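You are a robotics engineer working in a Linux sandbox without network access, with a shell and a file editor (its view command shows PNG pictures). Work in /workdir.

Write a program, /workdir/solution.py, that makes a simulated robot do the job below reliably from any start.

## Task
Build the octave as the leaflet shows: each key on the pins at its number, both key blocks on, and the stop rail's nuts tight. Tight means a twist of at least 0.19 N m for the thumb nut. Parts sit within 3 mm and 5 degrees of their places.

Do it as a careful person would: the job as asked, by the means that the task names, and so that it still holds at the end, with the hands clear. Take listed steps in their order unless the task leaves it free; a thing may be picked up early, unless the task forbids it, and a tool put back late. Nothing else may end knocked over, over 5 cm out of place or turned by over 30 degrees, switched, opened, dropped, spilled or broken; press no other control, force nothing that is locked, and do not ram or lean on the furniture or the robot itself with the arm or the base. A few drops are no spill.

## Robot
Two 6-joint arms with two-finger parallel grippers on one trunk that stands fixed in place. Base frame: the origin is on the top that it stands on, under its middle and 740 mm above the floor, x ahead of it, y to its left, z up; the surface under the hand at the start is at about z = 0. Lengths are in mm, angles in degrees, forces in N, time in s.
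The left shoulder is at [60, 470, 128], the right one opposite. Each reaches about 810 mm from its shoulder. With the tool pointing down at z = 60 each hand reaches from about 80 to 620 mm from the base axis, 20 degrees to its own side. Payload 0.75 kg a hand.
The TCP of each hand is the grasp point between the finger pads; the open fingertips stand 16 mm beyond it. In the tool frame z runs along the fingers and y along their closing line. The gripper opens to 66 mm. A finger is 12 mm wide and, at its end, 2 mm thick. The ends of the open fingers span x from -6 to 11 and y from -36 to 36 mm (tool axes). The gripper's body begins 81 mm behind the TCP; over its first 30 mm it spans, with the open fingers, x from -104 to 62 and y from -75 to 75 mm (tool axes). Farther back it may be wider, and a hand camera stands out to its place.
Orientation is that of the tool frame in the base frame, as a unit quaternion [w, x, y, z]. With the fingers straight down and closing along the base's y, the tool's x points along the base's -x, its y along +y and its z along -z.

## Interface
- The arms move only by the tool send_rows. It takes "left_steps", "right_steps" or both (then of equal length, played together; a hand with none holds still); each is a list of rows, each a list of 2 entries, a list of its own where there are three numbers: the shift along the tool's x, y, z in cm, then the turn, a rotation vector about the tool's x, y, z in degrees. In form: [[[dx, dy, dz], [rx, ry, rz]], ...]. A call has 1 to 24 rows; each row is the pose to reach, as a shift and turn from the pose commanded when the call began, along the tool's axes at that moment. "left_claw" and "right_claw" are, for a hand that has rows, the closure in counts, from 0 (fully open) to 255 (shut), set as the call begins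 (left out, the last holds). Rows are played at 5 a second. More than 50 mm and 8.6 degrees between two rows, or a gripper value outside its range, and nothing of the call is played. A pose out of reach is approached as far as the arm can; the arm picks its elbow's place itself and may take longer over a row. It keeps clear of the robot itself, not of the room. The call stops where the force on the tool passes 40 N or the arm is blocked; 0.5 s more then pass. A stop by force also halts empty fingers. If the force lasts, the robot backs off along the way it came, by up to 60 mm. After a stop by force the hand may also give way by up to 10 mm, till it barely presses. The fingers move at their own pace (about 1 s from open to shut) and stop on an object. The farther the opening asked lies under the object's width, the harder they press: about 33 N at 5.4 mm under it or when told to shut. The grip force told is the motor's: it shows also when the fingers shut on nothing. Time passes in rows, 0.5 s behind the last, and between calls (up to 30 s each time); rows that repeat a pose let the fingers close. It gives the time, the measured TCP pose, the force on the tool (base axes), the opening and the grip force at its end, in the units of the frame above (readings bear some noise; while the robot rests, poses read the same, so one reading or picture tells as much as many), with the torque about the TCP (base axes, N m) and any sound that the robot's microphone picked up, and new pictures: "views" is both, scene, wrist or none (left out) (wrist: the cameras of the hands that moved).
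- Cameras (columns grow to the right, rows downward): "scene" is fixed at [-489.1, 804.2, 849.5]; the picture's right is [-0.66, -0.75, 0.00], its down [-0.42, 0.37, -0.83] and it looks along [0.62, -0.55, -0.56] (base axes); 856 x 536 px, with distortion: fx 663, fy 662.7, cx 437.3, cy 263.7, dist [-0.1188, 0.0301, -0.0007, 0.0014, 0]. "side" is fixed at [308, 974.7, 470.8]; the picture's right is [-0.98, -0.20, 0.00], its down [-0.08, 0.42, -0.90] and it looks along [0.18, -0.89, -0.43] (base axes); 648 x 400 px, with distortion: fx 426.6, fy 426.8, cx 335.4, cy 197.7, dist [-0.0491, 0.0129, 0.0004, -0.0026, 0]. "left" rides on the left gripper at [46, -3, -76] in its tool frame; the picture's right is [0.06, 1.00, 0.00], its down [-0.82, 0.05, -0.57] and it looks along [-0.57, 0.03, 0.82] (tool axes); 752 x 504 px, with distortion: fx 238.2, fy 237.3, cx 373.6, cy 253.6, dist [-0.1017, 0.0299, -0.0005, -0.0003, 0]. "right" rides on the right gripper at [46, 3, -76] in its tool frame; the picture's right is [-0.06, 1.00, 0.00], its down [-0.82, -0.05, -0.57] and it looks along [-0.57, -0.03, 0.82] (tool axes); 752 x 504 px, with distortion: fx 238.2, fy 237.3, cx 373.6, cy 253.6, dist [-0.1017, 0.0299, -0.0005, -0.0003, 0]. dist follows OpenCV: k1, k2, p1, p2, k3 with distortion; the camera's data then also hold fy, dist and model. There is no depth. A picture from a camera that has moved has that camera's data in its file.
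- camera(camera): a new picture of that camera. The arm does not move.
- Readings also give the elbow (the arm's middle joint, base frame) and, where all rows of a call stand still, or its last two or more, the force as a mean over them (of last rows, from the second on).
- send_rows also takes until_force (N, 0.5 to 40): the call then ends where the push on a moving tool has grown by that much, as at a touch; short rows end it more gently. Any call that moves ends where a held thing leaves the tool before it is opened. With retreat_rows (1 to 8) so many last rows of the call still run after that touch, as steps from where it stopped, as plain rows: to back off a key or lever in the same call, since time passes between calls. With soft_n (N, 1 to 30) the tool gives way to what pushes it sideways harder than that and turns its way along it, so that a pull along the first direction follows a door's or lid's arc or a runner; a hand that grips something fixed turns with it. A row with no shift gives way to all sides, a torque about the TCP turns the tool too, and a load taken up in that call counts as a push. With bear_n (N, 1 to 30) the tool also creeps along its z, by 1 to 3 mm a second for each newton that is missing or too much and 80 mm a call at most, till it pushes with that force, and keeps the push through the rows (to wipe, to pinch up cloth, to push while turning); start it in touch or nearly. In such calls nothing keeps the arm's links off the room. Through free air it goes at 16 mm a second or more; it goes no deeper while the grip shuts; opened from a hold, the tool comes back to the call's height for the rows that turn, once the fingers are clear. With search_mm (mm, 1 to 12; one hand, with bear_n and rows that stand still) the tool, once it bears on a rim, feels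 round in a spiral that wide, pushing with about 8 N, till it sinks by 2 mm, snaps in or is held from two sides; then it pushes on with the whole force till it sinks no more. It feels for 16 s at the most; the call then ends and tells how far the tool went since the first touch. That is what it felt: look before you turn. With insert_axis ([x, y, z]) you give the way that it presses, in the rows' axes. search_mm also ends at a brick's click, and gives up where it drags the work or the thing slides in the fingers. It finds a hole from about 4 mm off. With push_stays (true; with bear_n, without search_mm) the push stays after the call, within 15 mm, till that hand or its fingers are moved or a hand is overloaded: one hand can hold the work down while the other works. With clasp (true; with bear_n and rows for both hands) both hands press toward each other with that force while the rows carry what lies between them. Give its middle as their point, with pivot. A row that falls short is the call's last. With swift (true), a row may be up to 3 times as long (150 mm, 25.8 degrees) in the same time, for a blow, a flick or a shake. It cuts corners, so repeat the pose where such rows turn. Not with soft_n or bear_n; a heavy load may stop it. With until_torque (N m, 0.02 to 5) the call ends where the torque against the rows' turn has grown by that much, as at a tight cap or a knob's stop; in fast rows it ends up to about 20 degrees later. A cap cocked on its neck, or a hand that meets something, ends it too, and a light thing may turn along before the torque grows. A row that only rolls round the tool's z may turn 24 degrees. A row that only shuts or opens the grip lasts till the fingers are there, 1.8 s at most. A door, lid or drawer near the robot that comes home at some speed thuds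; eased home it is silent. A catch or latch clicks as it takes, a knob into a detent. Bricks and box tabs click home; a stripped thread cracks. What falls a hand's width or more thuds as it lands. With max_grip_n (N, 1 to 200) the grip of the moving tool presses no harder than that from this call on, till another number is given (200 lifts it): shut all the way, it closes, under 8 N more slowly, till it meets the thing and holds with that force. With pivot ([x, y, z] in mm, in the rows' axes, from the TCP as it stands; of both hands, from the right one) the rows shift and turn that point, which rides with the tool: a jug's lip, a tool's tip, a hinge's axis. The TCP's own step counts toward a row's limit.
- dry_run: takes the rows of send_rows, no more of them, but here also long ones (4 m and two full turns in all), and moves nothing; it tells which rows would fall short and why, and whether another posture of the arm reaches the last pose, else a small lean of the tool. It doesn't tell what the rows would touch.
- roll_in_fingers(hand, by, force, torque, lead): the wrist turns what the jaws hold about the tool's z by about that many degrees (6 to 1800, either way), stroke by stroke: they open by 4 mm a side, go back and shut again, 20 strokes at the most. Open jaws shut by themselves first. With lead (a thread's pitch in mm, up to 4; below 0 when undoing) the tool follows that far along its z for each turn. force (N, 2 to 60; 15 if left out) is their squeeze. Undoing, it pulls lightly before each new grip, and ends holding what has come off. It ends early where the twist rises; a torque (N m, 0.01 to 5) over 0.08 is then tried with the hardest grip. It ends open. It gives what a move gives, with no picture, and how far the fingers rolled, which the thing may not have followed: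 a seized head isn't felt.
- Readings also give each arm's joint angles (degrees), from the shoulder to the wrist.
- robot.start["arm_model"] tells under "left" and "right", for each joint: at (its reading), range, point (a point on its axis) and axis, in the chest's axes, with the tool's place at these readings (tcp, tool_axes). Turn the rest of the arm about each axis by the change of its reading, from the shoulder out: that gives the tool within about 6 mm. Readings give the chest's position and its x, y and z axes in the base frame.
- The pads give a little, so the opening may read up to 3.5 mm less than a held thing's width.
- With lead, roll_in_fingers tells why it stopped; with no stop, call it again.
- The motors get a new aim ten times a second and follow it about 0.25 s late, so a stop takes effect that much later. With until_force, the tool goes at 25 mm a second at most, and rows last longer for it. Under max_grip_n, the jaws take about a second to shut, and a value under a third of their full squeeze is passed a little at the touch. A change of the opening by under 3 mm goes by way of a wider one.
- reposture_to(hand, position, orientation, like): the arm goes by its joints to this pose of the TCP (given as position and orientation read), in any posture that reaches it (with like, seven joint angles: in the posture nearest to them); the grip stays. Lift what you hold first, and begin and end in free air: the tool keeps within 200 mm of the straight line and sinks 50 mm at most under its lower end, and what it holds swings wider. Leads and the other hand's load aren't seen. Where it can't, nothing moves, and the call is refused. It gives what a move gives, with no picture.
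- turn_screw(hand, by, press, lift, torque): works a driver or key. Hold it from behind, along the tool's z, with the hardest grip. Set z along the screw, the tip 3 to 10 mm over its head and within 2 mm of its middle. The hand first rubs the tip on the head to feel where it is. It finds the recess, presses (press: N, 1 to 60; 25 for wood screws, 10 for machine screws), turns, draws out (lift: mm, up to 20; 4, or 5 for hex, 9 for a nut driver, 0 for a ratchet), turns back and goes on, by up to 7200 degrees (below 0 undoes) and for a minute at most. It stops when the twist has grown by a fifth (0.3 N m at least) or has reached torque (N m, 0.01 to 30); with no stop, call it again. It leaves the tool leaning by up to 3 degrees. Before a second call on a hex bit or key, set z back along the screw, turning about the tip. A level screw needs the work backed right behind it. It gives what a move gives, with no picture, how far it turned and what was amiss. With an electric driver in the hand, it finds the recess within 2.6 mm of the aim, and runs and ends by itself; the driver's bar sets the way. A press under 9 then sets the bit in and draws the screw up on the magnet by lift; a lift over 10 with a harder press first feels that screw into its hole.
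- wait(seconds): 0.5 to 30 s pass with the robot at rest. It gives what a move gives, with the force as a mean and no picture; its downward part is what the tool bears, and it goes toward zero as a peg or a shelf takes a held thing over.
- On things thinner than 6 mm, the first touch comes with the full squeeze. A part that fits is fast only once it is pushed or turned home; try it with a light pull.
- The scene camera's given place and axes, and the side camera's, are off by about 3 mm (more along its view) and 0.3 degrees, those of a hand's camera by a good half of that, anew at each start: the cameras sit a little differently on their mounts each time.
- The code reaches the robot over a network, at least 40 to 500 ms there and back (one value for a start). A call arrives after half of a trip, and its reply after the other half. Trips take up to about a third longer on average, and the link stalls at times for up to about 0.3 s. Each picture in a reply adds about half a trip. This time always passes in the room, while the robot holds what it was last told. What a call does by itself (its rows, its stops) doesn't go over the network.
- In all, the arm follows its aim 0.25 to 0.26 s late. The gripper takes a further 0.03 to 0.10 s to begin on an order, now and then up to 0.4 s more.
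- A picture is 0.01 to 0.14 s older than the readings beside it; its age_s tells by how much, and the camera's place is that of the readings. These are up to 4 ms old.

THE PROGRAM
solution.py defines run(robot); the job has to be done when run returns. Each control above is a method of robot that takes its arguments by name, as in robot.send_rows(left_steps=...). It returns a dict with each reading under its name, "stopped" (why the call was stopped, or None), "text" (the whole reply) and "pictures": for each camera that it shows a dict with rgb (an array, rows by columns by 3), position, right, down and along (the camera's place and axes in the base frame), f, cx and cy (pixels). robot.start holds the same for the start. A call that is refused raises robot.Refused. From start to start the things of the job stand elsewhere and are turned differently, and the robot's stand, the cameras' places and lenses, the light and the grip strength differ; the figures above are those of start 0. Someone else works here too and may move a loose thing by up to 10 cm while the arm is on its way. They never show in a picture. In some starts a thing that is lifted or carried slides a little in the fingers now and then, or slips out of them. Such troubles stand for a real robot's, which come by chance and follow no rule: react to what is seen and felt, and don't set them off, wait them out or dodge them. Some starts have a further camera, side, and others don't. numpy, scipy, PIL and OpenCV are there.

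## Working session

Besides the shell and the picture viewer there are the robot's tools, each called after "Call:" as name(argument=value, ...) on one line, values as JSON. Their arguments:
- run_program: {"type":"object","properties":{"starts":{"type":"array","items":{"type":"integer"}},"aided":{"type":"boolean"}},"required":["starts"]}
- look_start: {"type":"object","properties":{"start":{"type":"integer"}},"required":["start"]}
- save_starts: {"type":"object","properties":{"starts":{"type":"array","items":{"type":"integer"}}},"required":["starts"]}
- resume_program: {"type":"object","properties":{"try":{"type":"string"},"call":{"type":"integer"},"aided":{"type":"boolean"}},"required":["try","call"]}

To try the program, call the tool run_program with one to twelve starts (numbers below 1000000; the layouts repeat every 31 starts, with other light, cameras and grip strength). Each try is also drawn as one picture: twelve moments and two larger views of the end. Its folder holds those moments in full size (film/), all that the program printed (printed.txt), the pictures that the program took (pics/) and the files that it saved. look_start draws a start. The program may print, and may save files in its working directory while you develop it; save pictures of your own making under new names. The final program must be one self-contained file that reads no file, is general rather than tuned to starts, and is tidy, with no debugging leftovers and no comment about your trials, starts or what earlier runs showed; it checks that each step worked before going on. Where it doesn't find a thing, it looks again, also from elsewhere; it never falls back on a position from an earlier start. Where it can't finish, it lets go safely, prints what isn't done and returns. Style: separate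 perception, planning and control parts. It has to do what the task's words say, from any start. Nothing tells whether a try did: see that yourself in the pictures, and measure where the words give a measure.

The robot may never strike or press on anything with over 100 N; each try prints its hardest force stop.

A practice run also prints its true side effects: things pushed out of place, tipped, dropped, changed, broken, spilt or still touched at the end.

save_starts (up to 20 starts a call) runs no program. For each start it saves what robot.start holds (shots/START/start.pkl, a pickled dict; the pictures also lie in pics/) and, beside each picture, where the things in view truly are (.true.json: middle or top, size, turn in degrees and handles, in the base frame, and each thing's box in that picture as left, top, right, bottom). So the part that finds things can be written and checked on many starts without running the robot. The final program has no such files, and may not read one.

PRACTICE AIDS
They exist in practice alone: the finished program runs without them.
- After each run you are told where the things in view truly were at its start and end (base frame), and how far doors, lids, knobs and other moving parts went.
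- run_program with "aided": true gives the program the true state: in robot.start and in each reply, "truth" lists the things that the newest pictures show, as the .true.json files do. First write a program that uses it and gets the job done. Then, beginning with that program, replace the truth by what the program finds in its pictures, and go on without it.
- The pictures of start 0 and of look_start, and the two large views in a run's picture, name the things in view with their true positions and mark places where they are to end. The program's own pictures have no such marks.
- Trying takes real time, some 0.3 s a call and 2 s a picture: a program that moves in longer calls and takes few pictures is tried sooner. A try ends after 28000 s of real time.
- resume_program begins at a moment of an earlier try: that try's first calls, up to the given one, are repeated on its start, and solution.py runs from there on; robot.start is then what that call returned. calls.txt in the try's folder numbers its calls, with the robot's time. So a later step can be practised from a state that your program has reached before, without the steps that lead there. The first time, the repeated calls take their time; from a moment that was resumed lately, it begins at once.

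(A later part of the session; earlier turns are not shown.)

```bash
cd /workdir; ls; wc -l src/*.py dev/*.py; cat build.sh; ls runs | tail -30
```

```text
build.sh
crop.py
dev
mont.py
pics
runs
shots
solution.py
src
start0
v
   138 src/10_geometry.py
   346 src/20_parts.py
   252 src/30_vision.py
    64 src/40_calibrate.py
   123 src/42_keys.py
   102 src/44_others.py
   175 src/46_scene.py
   205 src/48_plan.py
   287 src/50_arm.py
   268 src/60_job.py
     4 dev/a1.py
     9 dev/a10.py
    10 dev/a2.py
    14 dev/a3.py
     5 dev/a4.py
     8 dev/a5.py
     8 dev/a6.py
    11 dev/a7.py
     9 dev/a8.py
    10 dev/a9.py
     4 dev/b1.py
    13 dev/b2.py
     6 dev/b3.py
     6 dev/b4.py
     6 dev/b5.py
    36 dev/core.py
    14 dev/e1.py
    20 dev/e2.py
    33 dev/expA.py
    70 dev/expB.py
   107 dev/fit0.py
    80 dev/hooks.py
    34 dev/k1.py
    14 dev/k2.py
    26 dev/k3.py
    81 dev/lib0.py
    21 dev/m1.py
    46 dev/m2.py
    14 dev/m3.py
    57 dev/m4.py
     7 dev/m5.py
    13 dev/m6.py
    40 dev/m7.py
    22 dev/m8.py
    22 dev/m9.py
    15 dev/names.py
    34 dev/p1.py
     6 dev/show.py
    19 dev/skip.py
    13 dev/t1.py
    33 dev/vis0.py
  2960 total
#!/bin/bash
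# build.sh [extra files]: the sources plus development files
cd /workdir; cat src/*.py "$@" > solution.py; python3 -c "import ast;ast.parse(open('solution.py').read())"
003_start0
004_start0
005_start0
006_start12
006_start2
007_start2
008_start0
008_start16
008_start25
008_start7
009_start0
009_start12
009_start17
009_start2
009_start24
009_start3
009_start63
009_start67
009_start7
009_start78
009_start89
009_start9
```

```bash
cd /workdir; cat src/00* src/10_geometry.py src/20_parts.py 2>/dev/null
```

```text
from copy import copy
from functools import lru_cache
from itertools import islice

import numpy as np
import cv2
from scipy.optimize import least_squares
from scipy.spatial import ConvexHull
from scipy.spatial.transform import Rotation

# ----------------------------------------------------------------------------
# Geometry: poses are 4 x 4 matrices, lengths in mm
# ----------------------------------------------------------------------------

UP = np.array([0.0, 0.0, 1.0])
inv = np.linalg.inv
norm = np.linalg.norm


def pose(rotation, position):
    matrix = np.eye(4)
    matrix[:3, :3] = rotation
    matrix[:3, 3] = position
    return matrix


def shift(x=0.0, y=0.0, z=0.0):
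    return pose(np.eye(3), (x, y, z))


def rotation_of(vector):
    return cv2.Rodrigues(np.asarray(vector, float))[0]


def rotation_vector(rotation):
    return Rotation.from_matrix(rotation[:3, :3]).as_rotvec()


def turn(axis, degrees):
    return pose(rotation_of(np.eye(3)["xyz".index(axis)] * np.radians(degrees)), 0)


def flat(x, y, yaw, z=0.0):
    """The pose of a thing that stands level."""
    return shift(x, y, z) @ turn("z", yaw)


def yaw_of(matrix):
    return float(np.degrees(np.arctan2(matrix[1, 0], matrix[0, 0])))


def levelled(matrix, z=0.0):
    return flat(matrix[0, 3], matrix[1, 3], yaw_of(matrix), z)


def from_twist(twist):
    """A pose from a shift (mm) and a rotation vector (degrees)."""
    return pose(rotation_of(np.radians(twist[3:6])), twist[:3])


def to_twist(matrix):
    return np.r_[matrix[:3, 3], np.degrees(rotation_vector(matrix))]


def apply(matrix, points):
    return np.asarray(points, float) @ matrix[:3, :3].T + matrix[:3, 3]


def unit(vectors):
    vectors = np.asarray(vectors, float)
    return vectors / (norm(vectors, axis=-1, keepdims=True) + 1e-12)


def nearest_rotation(matrix):
    left, _, right = np.linalg.svd(matrix)
    return left @ right


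def wrapped(degrees):
    return (degrees + 180.0) % 360.0 - 180.0


def box_corners(low, high):
    return np.array([(x, y, z) for x in (low[0], high[0]) for y in (low[1], high[1])
                     for z in (low[2], high[2])], float)


def prism_corners(x, y, radius, z0, z1, count=8):
    angles = (np.arange(count) + 0.5) * 2 * np.pi / count
    return np.array([(x + radius * np.cos(a), y + radius * np.sin(a), z) for a in angles for z in (z0, z1)])


class Solid:
    """A convex body, kept as its corners and its bounding planes."""

    def __init__(self, corners, planes=None):
        self.corners = np.asarray(corners, float)
        if planes is None:
            planes = np.unique(ConvexHull(self.corners).equations.round(6), axis=0)
        self.planes = planes
        self.low, self.high = self.corners.min(0), self.corners.max(0)

    def placed(self, matrix):
        return Solid(apply(matrix, self.corners), self.planes @ inv(matrix))

    def depth(self, points):
        """How far points lie inside; negative outside."""
        return -(points @ self.planes[:, :3].T + self.planes[:, 3]).max(-1)

    def gap_to(self, other):
        """How far the other body at least stays outside one of this body's planes."""
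        return (other.corners @ self.planes[:, :3].T + self.planes[:, 3]).min(0).max()

    def hides(self, points, eye, grow):
        """Whether the body, grown by so many mm, lies between the points and the eye."""
        rate = (eye - points) @ self.planes[:, :3].T
        room = grow - points @ self.planes[:, :3].T - self.planes[:, 3]
        along = room / np.where(np.abs(rate) < 1e-9, 1e-9, rate)
        enter = np.where(rate < -1e-9, along, 0.0).max(1)
        leave = np.where(rate >= -1e-9, along, 1.0).min(1)
        return leave > np.maximum(enter, 0.004)


def placed(solids, matrix):
    return [solid.placed(matrix) for solid in solids]


def gap(bodies, obstacles, enough):
    """The least distance between two sets of solids, up to enough; negative where they overlap."""
    least = enough
    lows, highs = np.array([o.low for o in obstacles]), np.array([o.high for o in obstacles])
    for body in bodies:
        rough = np.maximum(lows - body.high, body.low - highs).max(1)
        for i in np.flatnonzero(rough < least):
            least = min(least, max(rough[i], body.gap_to(obstacles[i]), obstacles[i].gap_to(body)))
    return least


# ----------------------------------------------------------------------------
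# The parts. Frame axes: x from the key fronts to the back, y to the left, z up,
# origin under the frame's middle. Each part's axes are parallel to these when it is in place.
# ----------------------------------------------------------------------------

NATURALS = (1, 3, 5, 6, 8, 10, 12)
SHARPS = (2, 4, 7, 9, 11)
KEYS = tuple(range(1, 13))
HEAD_PITCH = 23.6
KEY_BED = 31.0
BALANCE_PIN_TOP = 68.5
FRONT_PIN_TOP = 39.5
STICK_TOP = 24.2
BUTTON_TOP = 30.8
BOARD_TOP = 18.0
STUD_X, STUD_Y, STUD_TOP, COLLAR_TOP = -17.5, 104.5, 81.5, 58.0
BLOCK_X, BLOCK_HEIGHT, DOWEL_TOP = -103.5, 48.0, 32.0
RAIL_HEIGHT = 12.0
NUT_HEIGHT = 12.0

LIGHTER = np.array([0.65, 0.65, 0.4])
DARKER = -LIGHTER
BLUER = np.array([0.0, 0.3, 1.0])
ANY_TONE = np.zeros(3)


def stick_pitch(number):
    return HEAD_PITCH * (3 / 5 if number <= 5 else 4 / 7)


def stick_y(number):
    if number <= 5:
        return 3.5 * HEAD_PITCH - (number - 0.5) * stick_pitch(number)
    return 0.5 * HEAD_PITCH - (number - 5.5) * stick_pitch(number)


def balance_pin_x(number):
    return 1.1 if number in NATURALS else 17.1


def front_pin(number):
    if number in NATURALS:
        return -154.0, (3 - NATURALS.index(number)) * HEAD_PITCH
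    return -108.0, stick_y(number)


class Shape:
    """Sample points on the edges of a part, and the solids that make up its body.

    Each sample has the edge's direction, the normals of its own face and of the side beyond it,
    and the colour step expected from the side to the face. Samples with a radius stand for the
    outline of a rod; those marked as outline count only where the side is turned away.
    """

    FIELDS = ("point", "along", "face", "side", "tone", "radius", "outline", "weight")

    def __init__(self):
        self.point, self.along, self.face, self.side, self.tone = (np.zeros((0, 3)) for _ in range(5))
        self.radius, self.outline, self.weight = (np.zeros(0) for _ in range(3))
        self.solids = []

    def add(self, points, along, face, side, tone, radius=0.0, outline=False, weight=1.0):
        for name, value in zip(self.FIELDS, (points, unit(along), face, side, tone, radius, outline, weight)):
            old = getattr(self, name)
            setattr(self, name, np.concatenate([old, np.broadcast_to(value, (len(points),) + old.shape[1:])]))

    def edge(self, start, end, face, side, tone, step=4.0, **more):
        start, end = np.array(start, float), np.array(end, float)
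        count = max(2, round(norm(end - start) / step))
        places = (np.arange(count)[:, None] + 1.0) / (count + 1)
        self.add(start + places * (end - start), end - start, face, side, tone, **more)

    def rim(self, x0, x1, y0, y1, z, tone, sides="fblr", step=4.0, **more):
        """The front, back, left or right edges of a level rectangle."""
        edges = {"f": ((x0, y0, z), (x0, y1, z), (-1, 0, 0)), "b": ((x1, y0, z), (x1, y1, z), (1, 0, 0)),
                 "l": ((x0, y1, z), (x1, y1, z), (0, 1, 0)), "r": ((x0, y0, z), (x1, y0, z), (0, -1, 0))}
        for name in sides:
            start, end, side = edges[name]
            self.edge(start, end, UP, side, tone, step, **more)

    def skyline(self, start, end, face, side, step=3.0):
        """An edge that counts where just one of its two faces is in view."""
        for near, far in ((face, side), (side, face)):
            self.edge(start, end, near, far, ANY_TONE, step, outline=True)

    def ring(self, x, y, z, radius, tone, count, foot=False, **more):
        """The edge of a disc's top or, with foot, of its bottom."""
        angle = np.arange(count) * 2 * np.pi / count
        out = np.c_[np.cos(angle), np.sin(angle), np.zeros(count)]
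        face, side = (out, -UP) if foot else (UP, out)
        self.add((x, y, z) + radius * out, np.cross(UP, out), face, side, tone, **more)

    def disc(self, x, y, z0, z1, radius, tone, count):
        self.ring(x, y, z1, radius, tone, count, outline=True)
        self.ring(x, y, z0, radius, tone, count, foot=True)

    def rod(self, x, y, z0, z1, radius, step=4.0):
        for sign in (1, -1):
            self.edge((x, y, z0), (x, y, z1), 0.0, 0.0, ANY_TONE, step, radius=sign * radius)

    def box(self, low, high):
        self.solids.append(Solid(box_corners(low, high)))

    def include(self, other, matrix, weight=1.0):
        rotation = matrix[:3, :3].T
        self.add(apply(matrix, other.point), other.along @ rotation, other.face @ rotation,
                 other.side @ rotation, other.tone, other.radius, other.outline, weight * other.weight)
        self.solids += other.body(matrix)

    def body(self, matrix):
        return placed(self.solids, matrix)


def frame_shape():
    shape = Shape()
    for x0, x1, z in ((-174, -86, BOARD_TOP), (-8, 28, 29), (116, 174, 26.9)):
        shape.box((x0, -126, 0), (x1, 126, z))
        shape.rim(x0, x1, -126, 126, z, LIGHTER, "lr", 5)
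        shape.rim(x0, x1, -82, 82, z, LIGHTER, "fb", 6)
    for y0, y1 in ((-126, -82.1), (82.1, 126)):
        shape.box((-174, y0, 0), (174, y1, BOARD_TOP))
        for x0, x1 in ((-86, -8), (28, 116)):
            shape.rim(x0, x1, y0, y1, BOARD_TOP, LIGHTER, "lr", 5)
        for x, z, side in ((-174, BOARD_TOP, "f"), (-8, 29, "f"), (116, 26.9, "f"), (174, 26.9, "b")):
            shape.rim(x, x, y0, y1, z, LIGHTER, side, 4)
        shape.rim(28, 28, y0, y1, 29, LIGHTER, "b", 4, weight=0.3)
    shape.box((122.2, -86, 0), (152, 86, 30.8))
    shape.rim(122.2, 152, -86, 86, 30.8, DARKER, step=6, outline=True)
    for number in KEYS:
        x, y = balance_pin_x(number), stick_y(number)
        shape.disc(x, y, 29, KEY_BED, 5.0, DARKER, 8)
        shape.rod(x, y, 38, 60, 1.8, 8)
        radius, count = (9.35, 12) if number in NATURALS else (6.05, 8)
        shape.disc(*front_pin(number), BOARD_TOP, 20.9, radius, DARKER, count)
    for sign in (1, -1):
        shape.rod(STUD_X, sign * STUD_Y, 64, 80, 2.5, 3)
        shape.box((STUD_X - 5, sign * STUD_Y - 5, COLLAR_TOP - 5), (STUD_X + 5, sign * STUD_Y + 5, COLLAR_TOP))
    return shape


def key_shape(number):
    """A key, with its origin under the stick's middle line."""
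    shape = Shape()
    half = (stick_pitch(number) - 1.0) / 2
    natural = number in NATURALS
    shape.box((-176 if natural else -124.8, -half, 0), (154.2, half, STICK_TOP))
    shape.box((-8.9, -half, 0), (31, half, BUTTON_TOP))
    shape.box((131, -3.5, 24), (138, 3.5, 35.4))
    shape.rim(32, 154.2, -half, half, STICK_TOP, LIGHTER, "lr")
    shape.rim(32, 154.2, -half, half, STICK_TOP, LIGHTER, "b", 2)
    shape.rim(-27, -9, -half, half, STICK_TOP, LIGHTER, "lr", 3)
    shape.rim(-8.9, 31, -half, half, BUTTON_TOP, LIGHTER, "lr", 3)
    shape.rim(-8.9, 31, -half, half, BUTTON_TOP, LIGHTER, "fb", 2, weight=0.5)
    x = balance_pin_x(number)
    shape.rim(x - 4.75, x + 4.75, -2.2, 2.2, BUTTON_TOP, DARKER, "fb", 1, weight=1.5)
    shape.rim(x - 4.5, x + 4.5, -3.5, 3.5, BUTTON_TOP, DARKER, "lr", 2, weight=1.5)
    shape.ring(134.3, 0, 35.6, 5.1, -BLUER, 10, outline=True, weight=0.5)
    if natural:
        middle, tail = front_pin(number)[1] - stick_y(number), half + 0.12
        left, right = middle + 11.4, middle - 11.4
        shape.box((-176, right, 0), (-127, left, 26.6))
        shape.box((-127, -tail, 0), (-29, tail, 26.6))
        shape.rim(-174, -127, right, left, 26.6, LIGHTER, "lr")
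        shape.rim(-176, -127, right + 1, left - 1, 26.6, LIGHTER, "f", 2)
        shape.rim(-127, -29, -tail, tail, 26.6, LIGHTER, "lr")
        shape.rim(-127, -29, -tail, tail, 26.6, BLUER, "b", 2)
        for y0, y1 in ((right, -tail), (tail, left)):
            if y1 - y0 > 3:
                shape.rim(-176, -127, y0, y1, 26.6, LIGHTER, "b", 2)
    else:
        foot = box_corners((-124.8, -5.9, 24), (-27.5, 5.9, STICK_TOP))
        top = box_corners((-118.7, -4, 36.8), (-27.5, 4, 37))
        shape.solids.append(Solid(np.r_[foot, top]))
        shape.rim(-118.7, -27.5, -4.2, 4.2, 36.8, DARKER, outline=True, weight=0.3)
        shape.edge((-27.5, -half, STICK_TOP), (-27.5, half, STICK_TOP), (1, 0, 0), -UP, DARKER, 2)
        for sign in (1, -1):
            shape.edge((-124.8, sign * half, 12.1), (-27.5, sign * half, 12.1), (0, sign, 0), -UP, DARKER, 6, weight=0.5)
    return shape


def block_shape():
    """A key block; its rounded end is the front."""
    shape = Shape()
    half = 19.5
    profile = [(-72.5, 0), (-72.5, 34.5), (-65, 43), (-55, 46.6), (-42, 48), (72.5, 48), (72.5, 0)]
    shape.solids.append(Solid([(x, y, z) for x, z in profile for y in (-half, half)]))
    faces = [unit((z0 - z1, 0, x1 - x0)) for (x0, z0), (x1, z1) in zip(profile, profile[1:])]
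    for (x0, z0), (x1, z1), face in zip(profile, profile[1:], faces):
        for sign in (1, -1):
            ends = (x0, sign * half, z0), (x1, sign * half, z1)
            if face[2] > 0.5:
                shape.edge(*ends, face, (0, sign, 0), ANY_TONE, 4.0 if face[2] == 1 else 2.0)
            else:
                shape.skyline(*ends, face, (0, sign, 0))
    for (x, z), before, after in zip(profile[1:], faces, faces[1:]):
        shape.skyline((x, -half, z), (x, half, z), before, after, 2.0)
    for sign in (1, -1):
        shape.edge((-72.5, sign * half, 0), (72.5, sign * half, 0), (0, sign, 0), -UP, DARKER, 5, weight=0.5)
        shape.edge((sign * 72.5, -half, 0), (sign * 72.5, half, 0), (sign, 0, 0), -UP, DARKER, 3, weight=0.5)
    return shape


def rail_shape():
    shape = Shape()
    shape.box((-120, -7, 0), (120, 7, RAIL_HEIGHT))
    shape.rim(-120, 120, -6.9, 6.9, RAIL_HEIGHT, ANY_TONE, "lr")
    shape.rim(-120, 120, -6.9, 6.9, RAIL_HEIGHT, ANY_TONE, "fb", 1.5)
    for sign in (1, -1):
        shape.ring(sign * STUD_Y, 0, RAIL_HEIGHT, 3.05, DARKER, 12, weight=1.5)
    return shape


def nut_shape():
    shape = Shape()
    shape.solids.append(Solid(prism_corners(0, 0, 13, 0, NUT_HEIGHT, 12)))
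    shape.ring(0, 0, NUT_HEIGHT, 12.8, ANY_TONE, 40)
    shape.ring(0, 0, NUT_HEIGHT, 3.05, DARKER, 20, weight=1.5)
    return shape


def pin_solids():
    """The pins, dowels and studs that stand on the frame."""
    pins = [(balance_pin_x(n), stick_y(n), 1.8, BALANCE_PIN_TOP) for n in KEYS]
    pins += [(*front_pin(n), 1.6, FRONT_PIN_TOP) for n in KEYS]
    for y in (STUD_Y, -STUD_Y):
        pins += [(STUD_X, y, 2.5, STUD_TOP), (BLOCK_X - 42.5, y, 4, DOWEL_TOP), (BLOCK_X + 42.5, y, 4, DOWEL_TOP)]
    return [Solid(box_corners((x - r, y - r, BOARD_TOP), (x + r, y + r, top))) for x, y, r, top in pins]


@lru_cache(maxsize=None)
def finger_shape(opening):
    """Both fingers in the tool's axes."""
    shape = Shape()
    tip = [(7.3, 0, 16), (-2.1, 0, 16), (7.3, 3, 16), (-2.1, 3, 16)]
    blade = tip + [(-24, 6.2, -45), (-21, 6.2, -62), (19, 4, -39), (19, 25, -39), (-12, 25, -60)]
    knuckle = [(x, y, z) for x, z in ((20, -39), (27, -46), (30, -55), (22, -63), (-19, -62)) for y in (4.5, 25)]
    carriage = [(x, y, z) for x, y, z in ((22, 5, -60), (22, 24, -60), (-19, 6, -60), (-19, 24, -60),
                                          (27, 5, -80), (27, 30, -80), (-19, 6.5, -80), (-19, 30, -80))]
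    for sign in (1, -1):
        def place(points):
            return (np.array(points, float) + (0, opening / 2, 0)) * (1, sign, 1)
        shape.solids += [Solid(place(points)) for points in (blade, knuckle, carriage)]
        toward_camera = unit((1, 0, -1))
        shape.edge(*place([(6.5, 0.08, 16), (-1.5, 0.04, 16)]), toward_camera, (0, -sign, 0), DARKER, 1.2)
        shape.edge(*place([(-2.15, 0.04, 16), (-24.05, 6.21, -45)]), toward_camera, (0, -sign, 0), DARKER, 2.5)
        shape.edge(*place([(7.25, 4.21, 16), (14.6, 17.19, -18)]), toward_camera, (0, sign, 0), DARKER, 2)
    return shape


def key_seat(number):
    return shift(0, stick_y(number), KEY_BED)


FRAME, PINS = frame_shape(), pin_solids()
KEY_SHAPES = {number: key_shape(number) for number in KEYS}
BLOCK, RAIL, NUT = block_shape(), rail_shape(), nut_shape()
HAND_BODY = [Solid(box_corners(low, high)) for low, high in (
    ((-104, -75, -111), (62, 75, -81)), ((25, -25, -110), (80, 25, -63)),
    ((-122, -35, -170), (-30, 35, -105)), ((-45, -45, -240), (45, 45, -111)))]
TURNED = turn("z", 180)


def hand_pose(x, y, z, yaw=0.0, lean=0.0):
    """Fingers down; at yaw 0 the camera is on the side of -x and looks toward +x.
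    A positive lean swings the fingers toward the camera's side."""
    return flat(x, y, yaw, z) @ turn("y", 180 + lean)


def grip_pose(x, z, yaw, lean, tilt=0.0, centred=False):
    """The tool's pose on a part with the fingertips at x and z; centred puts the tool's axis there."""
    return shift(x, 0, z) @ turn("x", tilt) @ hand_pose(0, 0, 0, yaw, lean) @ shift(0 if centred else -2.5, 0, -16)


class Part:
    """A loose part.

    place is its pose on the frame, and turns are the yaws that leave it looking the same.
    entry is the height over its place at which it meets its pins, and play the misalignment
    allowed there (x and y in mm, yaw in degrees). grips are tool poses on the part, each with
    a cost; fetch_grips serve only to bring it nearer.
    """

    def __init__(self, name, shape, side, width, place, entry, play, grips, fetch_grips=(), turns=(0,)):
        self.name, self.shape, self.side, self.width = name, shape, side, width
        self.turns = [turn("z", yaw) for yaw in turns]
        self.seats = [place @ turned for turned in self.turns]
        self.entry, self.play = entry, np.array(play)
        self.grips = sorted(grips, key=lambda pair: pair[0])
        self.fetch_grips = sorted([*grips, *fetch_grips], key=lambda pair: pair[0])
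        self.number = None
        self.pose = None
        self.last_seen = None
        self.seat = None

    def seen_at(self, placement):
        self.pose = self.last_seen = placement


def key_part(number):
    spots = [(x, BUTTON_TOP) for x in (-3, 3, 9, 15, 21, 27)] + [(44, STICK_TOP)]
    spots += [(-45, 26.6), (-70, 26.6)] if number in NATURALS else []
    attitudes = [(abs(lean - 8) / 12, 180, lean) for lean in (-20, -10, 0, 8, 15, 21, 26, 30, 34)]
    attitudes += [(1 + abs(lean - 5) / 8, 0, lean) for lean in (-32, -26, -20, -13, -5, 5, 15)]
    grips = [(cost + abs(x - 12) / 25, grip_pose(x, top - 8 + abs(lean) / 25, yaw, lean))
             for x, top in spots for cost, yaw, lean in attitudes]
    part = Part(f"key {number}", KEY_SHAPES[number], "left" if number <= 6 else "right", 13,
                key_seat(number), BALANCE_PIN_TOP - KEY_BED, (0.8, 0.65, 0.18), grips)
    part.number = number
    return part


def block_part(side, sign):
    """The grips for seating keep the block's square end in the camera's view."""
    def grips(spots):
        return [(abs(x) / 15 + abs(lean) / 12, grip_pose(x, BLOCK_HEIGHT - 11, yaw, lean))
                for x, yaw in spots for lean in (0, -10, 10, -20, 20, -30, 30)]
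    return Part(f"{side} key block", BLOCK, side, 40, shift(BLOCK_X, sign * STUD_Y, BOARD_TOP),
                DOWEL_TOP - BOARD_TOP, (0.9, 0.7, 0.4),
                grips([(-24, 0), (-12, 0), (0, 0), (12, 0), (24, 0), (18, 180), (28, 180)]),
                grips([(-28, 180), (-14, 180), (0, 180)]))


def rail_part():
    """The grips for seating keep both of the rail's holes in the camera's view."""
    grips = [(abs(x + 55) / 20 + abs(lean - 5) / 12, grip_pose(x, 2.5 + abs(lean) / 15, 0, lean))
             for x in (-55, -68) for lean in (-30, -20, -10, 0, 10, 20, 30)]
    anywhere = [(1 + abs(x) / 40 + abs(lean) / 12 + abs(tilt) / 3, grip_pose(x, 3 + abs(lean) / 15 + abs(tilt) / 6, 0, lean, tilt))
                for x in (0, -50, 50) for lean in (-25, 0, 25) for tilt in (-20, -15, -9, 0, 9, 15, 20)]
    return Part("stop rail", RAIL, "left", 14, flat(STUD_X, 0, 90, COLLAR_TOP), STUD_TOP - COLLAR_TOP,
                (0.5, 0.5, 0.15), grips, anywhere, (0, 180))


def nut_part(side, sign):
    def grips(leans):
        return [(abs(lean) / 10, grip_pose(0, 2.5 + abs(lean) / 12, 0, lean, centred=True)) for lean in leans]
    return Part(f"{side} thumb nut", NUT, "right", 26, shift(STUD_X, sign * STUD_Y, COLLAR_TOP + RAIL_HEIGHT),
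                STUD_TOP - COLLAR_TOP - RAIL_HEIGHT, (0.6, 0.6, 180), grips([0]), grips([10, 20, 30, -10, -20]),
                range(0, 360, 30))


def parts_in_order():
    sides = (("left", 1), ("right", -1))
    return [*map(key_part, KEYS), *(block_part(*side) for side in sides), rail_part(),
            *(nut_part(*side) for side in sides[::-1])]
```

```bash
cd /workdir; cat src/30_vision.py src/40_calibrate.py
```

```text
# ----------------------------------------------------------------------------
# Perception: fitting shapes to pictures
# ----------------------------------------------------------------------------


class Picture:
    """A picture with its lens, the camera's pose in the base frame and what blocks its view."""

    def __init__(self, data, camera, blockers=()):
        self.rgb = np.asarray(data["rgb"], np.float32)
        self.focal = np.array([data["f"], data.get("fy", data["f"])], float)
        self.centre = np.array([data["cx"], data["cy"]], float)
        self.distortion = np.array(data.get("dist", np.zeros(5)), float)
        self.camera = camera
        self.blockers = list(blockers)
        self._responses = {}

    def behind(self, solids):
        """The same picture with these solids blocking the view too."""
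        other = copy(self)
        other.blockers, other._responses = self.blockers + list(solids), {}
        return other

    @property
    def eye(self):
        return self.camera[:3, 3]

    def _through_lens(self, x, y):
        k1, k2, p1, p2, k3 = self.distortion
        square = x * x + y * y
        gain = 1 + square * (k1 + square * (k2 + square * k3))
        return np.stack([x * gain + 2 * p1 * x * y + p2 * (square + 2 * x * x),
                         y * gain + p1 * (square + 2 * y * y) + 2 * p2 * x * y], -1)

    def pixels(self, points):
        """Where points of the base frame appear; those behind the lens land far outside."""
        seen = (points - self.eye) @ self.camera[:3, :3]
        depth = np.maximum(seen[..., 2], 1.0)
        x, y = np.clip(seen[..., 0] / depth, -3, 3), np.clip(seen[..., 1] / depth, -3, 3)
        return self._through_lens(x, np.where(seen[..., 2] < 5, 3.0, y)) * self.focal + self.centre

    def on_plane(self, pixels, height):
        """The points at this height that the pixels show; NaN above the horizon."""
        target = (np.asarray(pixels, float) - self.centre) / self.focal
        ideal = target.copy()
        for _ in range(25):
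            ideal += 0.8 * (target - self._through_lens(ideal[..., 0], ideal[..., 1]))
        rays = np.concatenate([ideal, np.ones_like(ideal[..., :1])], -1) @ self.camera[:3, :3].T
        fall = np.where(rays[..., 2:] < -0.05, rays[..., 2:], np.nan)
        return self.eye + rays * (height - self.eye[2]) / fall

    def inside(self, pixels, margin=4):
        height, width = self.rgb.shape[:2]
        return ((pixels > margin) & (pixels < (width - 1 - margin, height - 1 - margin))).all(-1)

    def shows(self, points, blockers=()):
        seen = self.inside(self.pixels(points))
        for solid in [*self.blockers, *blockers]:
            seen[seen] = ~solid.hides(points[seen], self.eye, 1.0)
        return seen

    def sample(self, pixels):
        pixels = pixels.astype(np.float32)
        return cv2.remap(self.rgb, pixels[..., 0], pixels[..., 1], cv2.INTER_CUBIC,
                         borderMode=cv2.BORDER_REPLICATE)

    def colours(self, points):
        return self.sample(self.pixels(np.asarray(points, float))[None])[0]

    def edge_responses(self, tolerance):
        """For 12 directions, how clearly the picture darkens that way near each pixel (0 to 1)."""
        if tolerance not in self._responses:
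            light = cv2.GaussianBlur(np.log(self.rgb @ np.float32([0.6, 0.4, 0]) + 20), (0, 0), 0.7)
            right, down = (cv2.Sobel(light, cv2.CV_32F, *order) / -8 for order in ((1, 0), (0, 1)))
            slope = np.hypot(right, down) + 1e-6
            strength = np.clip(slope / 0.08, 0, 1)
            near = cv2.getStructuringElement(cv2.MORPH_ELLIPSE, (2 * tolerance + 1,) * 2)
            layers = []
            for angle in np.arange(12) * np.pi / 6:
                agreement = np.clip(((right * np.cos(angle) + down * np.sin(angle)) / slope - 0.8) / 0.15, 0, 1)
                layer = (strength * agreement).astype(np.float32)
                layers.append(0.75 * cv2.dilate(layer, near) + 0.25 * cv2.dilate(layer, np.ones((3, 3))))
            self._responses[tolerance] = np.array(layers)
        return self._responses[tolerance]


class Matches:
    """The edges that a picture shows near the visible samples of a placed shape."""

    def __init__(self, shape, placement, picture, reach, blockers=(), own_body=True):
        self.picture = picture
        eye = apply(inv(placement), picture.eye)
        sight = unit(eye - shape.point)
        across = unit(np.cross(shape.along, sight))
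        points = shape.point + shape.radius[:, None] * across
        facing, side_facing = (shape.face * sight).sum(1), (shape.side * sight).sum(1)
        usable = (shape.radius != 0) | ((facing > 0.1) & ((shape.outline == 0) | (side_facing < 0)))
        usable[usable] = picture.shows(apply(placement, points[usable]), blockers)
        for solid in shape.solids if own_body else ():
            usable[usable] = ~solid.hides(points[usable], eye, -0.3)
        self.index = np.flatnonzero(usable)
        self.points = points[usable]
        self.weight = shape.weight[usable]
        start = picture.pixels(apply(placement, self.points))
        tangent = unit(picture.pixels(apply(placement, self.points + 0.2 * shape.along[usable])) - start)
        outward = (shape.side + np.sign(shape.radius)[:, None] * across)[usable]
        beyond = picture.pixels(apply(placement, self.points + 0.2 * outward)) - start
        self.normal = tangent[:, ::-1] * (1, -1)
        self.normal *= np.where((self.normal * beyond).sum(1) < 0, -1, 1)[:, None]
        self.found, self.contrast = start, np.zeros(len(start))
        if len(start):
            self._find_edges(start, tangent, shape.tone[usable], reach)

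    def _find_edges(self, start, tangent, tone, reach):
        step = 0.25 if reach < 5 else 0.5
        offsets = np.arange(-reach - 1.5, reach + 1.51, step)
        line = start[:, None] + offsets[None, :, None] * self.normal[:, None]
        profile = sum(self.picture.sample(line + k * tangent[:, None]) for k in (-1, 0, 1)) / 3
        span = round(2 / step)
        drop = (profile[:, :-span] - profile[:, span:]) / 2
        offsets = offsets[span // 2:-span // 2]
        strength = np.where(tone.any(1)[:, None], (drop * tone[:, None]).sum(2), norm(drop, axis=2))
        inner = strength[:, 1:-1]
        peaks = inner * (inner >= strength[:, :-2]) * (inner > strength[:, 2:])
        merit = np.sqrt(np.maximum(peaks, 0)) * np.exp(-0.5 * (offsets[1:-1] / reach) ** 2)
        rows, best = np.arange(len(start)), merit.argmax(1) + 1
        before, peak, after = (strength[rows, best + k] for k in (-1, 0, 1))
        fraction = np.clip(0.5 * (before - after) / np.minimum(before - 2 * peak + after, -1e-6), -1, 1)
        self.found = start + (offsets[best] + step * fraction)[:, None] * self.normal
        self.contrast = np.where(merit.max(1) > 0, peak, 0.0)

    def trust(self):
        return self.weight * np.clip((self.contrast - 3.0) / 12.0, 0, 1)

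    def errors(self, placement):
        """The distances in pixels from the placed samples to their edges."""
        return ((self.picture.pixels(apply(placement, self.points)) - self.found) * self.normal).sum(1)

    def hits(self, placement, limit=1.0):
        return (np.abs(self.errors(placement)) < limit) & (self.contrast > 4.0)


class Fit:
    """A fitted pose, how many samples were in view and which share of them lies on edges."""

    def __init__(self, placement, matches, information):
        self.pose = placement
        self.matches = matches
        self.information = information
        self.seen = sum(len(m.index) for m in matches)
        on_edges = sum((m.weight * m.hits(placement)).sum() for m in matches)
        self.share = on_edges / (sum(m.weight.sum() for m in matches) + 1e-9)

    def good(self, seen=40, share=0.6):
        return self.seen >= seen and self.share >= share


STANDING = (10, 10, 0.4, 0.15, 0.15, 5)
LYING = (10, 10, 2, 0.3, 0.3, 5)
FREE = (30, 30, 30, 10, 10, 10)


def fit_shape(shape, pictures, guess, spread, reaches=(6, 4, 2.5, 1.5), blockers=(), expected=None,
              pivot=(0, 0, 0), own_body=True):
    """Move the shape from the guess till its edges lie on those of the pictures.

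    spread tells how far, in mm and degrees along its own axes at the pivot, the shape may lie
    from the expected pose, which is the guess unless given.
    """
    to_pivot = shift(*pivot)
    expected = (guess if expected is None else expected) @ to_pivot
    twist = to_twist(inv(expected) @ guess @ to_pivot)
    stiffness = 1 / np.array(spread, float) ** 2

    def posed(twist):
        return expected @ from_twist(twist) @ inv(to_pivot)

    for reach in reaches:
        matches = [Matches(shape, posed(twist), picture, reach, blockers, own_body) for picture in pictures]
        trust = np.concatenate([m.trust() for m in matches])
        for scale in (reach / 2, reach / 3, reach / 4):
            errors = [np.concatenate([m.errors(posed(twist + step)) for m in matches])
                      for step in np.r_[np.zeros((1, 6)), 0.01 * np.eye(6)]]
            slopes = (np.array(errors[1:]) - errors[0]).T / 0.01
            weights = trust / (1 + (errors[0] / scale) ** 2) ** 2 / 0.6 ** 2
            information = slopes.T @ (slopes * weights[:, None])
            twist = twist - np.linalg.solve(information + np.diag(stiffness),
                                            slopes.T @ (weights * errors[0]) + stiffness * twist)
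    return Fit(posed(twist), matches, information)


def best_fit(shape, pictures, guesses, spread, **options):
    return max((fit_shape(shape, pictures, guess, spread, **options) for guess in guesses),
               key=lambda fit: round(fit.share * 50) * min(fit.seen, 25))


def rate_places(shape, picture, places, tolerance, samples=90):
    """For rows of x, y and yaw on the table: how well the shape's top edges match (0 to 1),
    and which share of them is in the picture."""
    chosen = np.flatnonzero((shape.face[:, 2] > 0.9) & (np.abs(shape.tone @ LIGHTER) > 0.9))
    chosen = chosen[np.linspace(0, len(chosen) - 1, min(samples, len(chosen))).astype(int)]
    local = shape.point[chosen]
    turned = (shape.side[chosen] * np.sign(shape.tone[chosen] @ LIGHTER)[:, None])[:, :2] @ (1, 1j)
    responses, clear = picture.edge_responses(tolerance), clear_view(picture)
    rating, coverage = [], []
    for chunk in np.array_split(places, len(places) // 2000 + 1):
        heading = np.exp(1j * np.radians(chunk[:, 2:]))
        spots = chunk[:, :2] @ np.array([[1], [1j]]) + heading * (local[:, :2] @ (1, 1j))
        start, ahead = (picture.pixels(np.stack([p.real, p.imag, np.broadcast_to(local[:, 2], p.shape)], -1))
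                        for p in (spots, spots + 1j * heading * turned))
        direction = np.angle((ahead - start) @ (1, 1j)) + np.pi / 2
        layer = np.round(direction / (np.pi / 6)).astype(int) % 12
        column, row = np.moveaxis(np.clip(np.round(start), 0, np.array(clear.shape[::-1]) - 1).astype(int), -1, 0)
        weight = shape.weight[chosen] * picture.inside(start) * clear[row, column]
        rating.append((responses[layer, row, column] * weight).sum(1) / (weight.sum(1) + 1e-9))
        coverage.append(weight.sum(1) / shape.weight[chosen].sum())
    return np.concatenate(rating), np.concatenate(coverage)


def clear_view(picture):
    """A mask of the pixels that the picture's own blockers leave free."""
    if "clear" not in picture._responses:
        height, width = picture.rgb.shape[:2]
        grid = np.stack(np.meshgrid(np.arange(0, width, 4), np.arange(0, height, 4)), -1).reshape(-1, 2)
        points = np.nan_to_num(picture.on_plane(grid, 0.0), nan=1e6)
        free = (points[:, 0] < 1e5)
        for solid in picture.blockers:
            free &= ~solid.hides(points, picture.eye, 2.5)
        small = free.reshape(-1, len(range(0, width, 4))).astype(np.uint8)
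        picture._responses["clear"] = cv2.resize(small, (width, height), interpolation=cv2.INTER_NEAREST) > 0
    return picture._responses["clear"]


def grid_around(x, y, yaws, radius, step):
    offsets = np.arange(-radius, radius + 0.1, step)
    return np.stack(np.meshgrid(x + offsets, y + offsets, yaws), -1).reshape(-1, 3)


def best_places(shape, pictures, places, tolerance, count, apart=12.0):
    """The best rated of the places, no two of them alike."""
    rated = np.array([rate_places(shape, picture, places, tolerance) for picture in pictures])
    coverage = rated[:, 1].sum(0)
    merit = ((rated[:, 0] * rated[:, 1]).sum(0) + 0.3 * 0.25) / (coverage + 0.25)
    chosen = []
    while len(chosen) < count and merit.max() > 0:
        place = places[merit.argmax()]
        chosen.append(flat(*place))
        distance = norm(places[:, :2] - place[:2], axis=1) + 2 * np.abs(wrapped(places[:, 2] - place[2]))
        merit[distance < apart] = 0
    return chosen


# ----------------------------------------------------------------------------
# Perception: the frame, and the arms' errors as seen against it
# ----------------------------------------------------------------------------


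def search_frame(shape, picture, near, radius, yaws, spread):
    """The best fit of the frame within the radius round a place."""
    places = best_places(shape, [picture], grid_around(near[0], near[1], yaws, radius, 6.0), 4, 6)
    fits = [fit_shape(shape, [picture], place, spread, (10, 7, 5, 3, 2, 1.5)) for place in places]
    return max(fits, key=lambda fit: fit.share * min(fit.seen, 150))


def fit_fingers(picture):
    """The camera's pose on the tool as the fingers show it, as a fit of the tool's pose."""
    bare = Picture(picture.source[0], picture.camera)
    return fit_shape(finger_shape(picture.source[2]), [bare], picture.tool, (3, 3, 3, 0.5, 0.5, 0.5),
                     (9, 6, 4, 2, 1.5), pivot=(46, 0, -76), own_body=False)


class Sighting:
    """The frame as one picture of one hand showed it."""

    def __init__(self, arm, picture, fit):
        self.arm = arm
        self.joints = picture.source[1]
        self.frame_in_camera = inv(picture.camera) @ fit.pose
        fingers = fit_fingers(picture)
        self.mount = inv(fingers.pose) @ picture.camera if fingers.good(40, 0.6) else None


def calibrate(arms, sightings, frame):
    """Set the arms' joint offsets and camera mounts so that all sightings agree on one level frame.
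    Returns its pose and each sighting's misfit in mm."""
    def unpack(values):
        own = {arm: values[3 + 12 * i:15 + 12 * i] for i, arm in enumerate(arms)}
        return flat(*values[:3]), {arm: (v[:6], arm.given_mount @ from_twist(v[6:])) for arm, v in own.items()}

    def misfits(values):
        frame, settings = unpack(values)
        rows = []
        for sighting in sightings:
            offsets, mount = settings[sighting.arm]
            camera = sighting.arm.kinematics.forward(sighting.joints + offsets) @ mount
            rows.append(to_twist(inv(camera) @ frame @ inv(sighting.frame_in_camera)))
        return np.array(rows) / (0.4, 0.4, 0.4, 0.1, 0.1, 0.1)

    def residuals(values):
        settings = unpack(values)[1]
        rows = [misfits(values).ravel(), values[3:] / np.tile([1.5, 1, 1, 4, 2, 4, 2, 2, 2, 0.3, 0.3, 0.3], len(arms))]
        for sighting in sightings:
            if sighting.mount is not None:
                tip = (inv(sighting.mount) - inv(settings[sighting.arm][1])) @ (2.5, 0, 16, 1)
                rows.append(tip[:3] / (0.3, 0.6, 1.0))
        return np.concatenate(rows)

    first = np.r_[frame[:2, 3], yaw_of(frame), np.zeros(12 * len(arms))]
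    rough = least_squares(residuals, first).x
    values = least_squares(residuals, rough, loss="cauchy", f_scale=2.0).x
    frame, settings = unpack(values)
    for arm, (offsets, mount) in settings.items():
        arm.offsets, arm.mount = offsets, mount
    return frame, 0.4 * np.sqrt((misfits(values) ** 2).mean(1))
```

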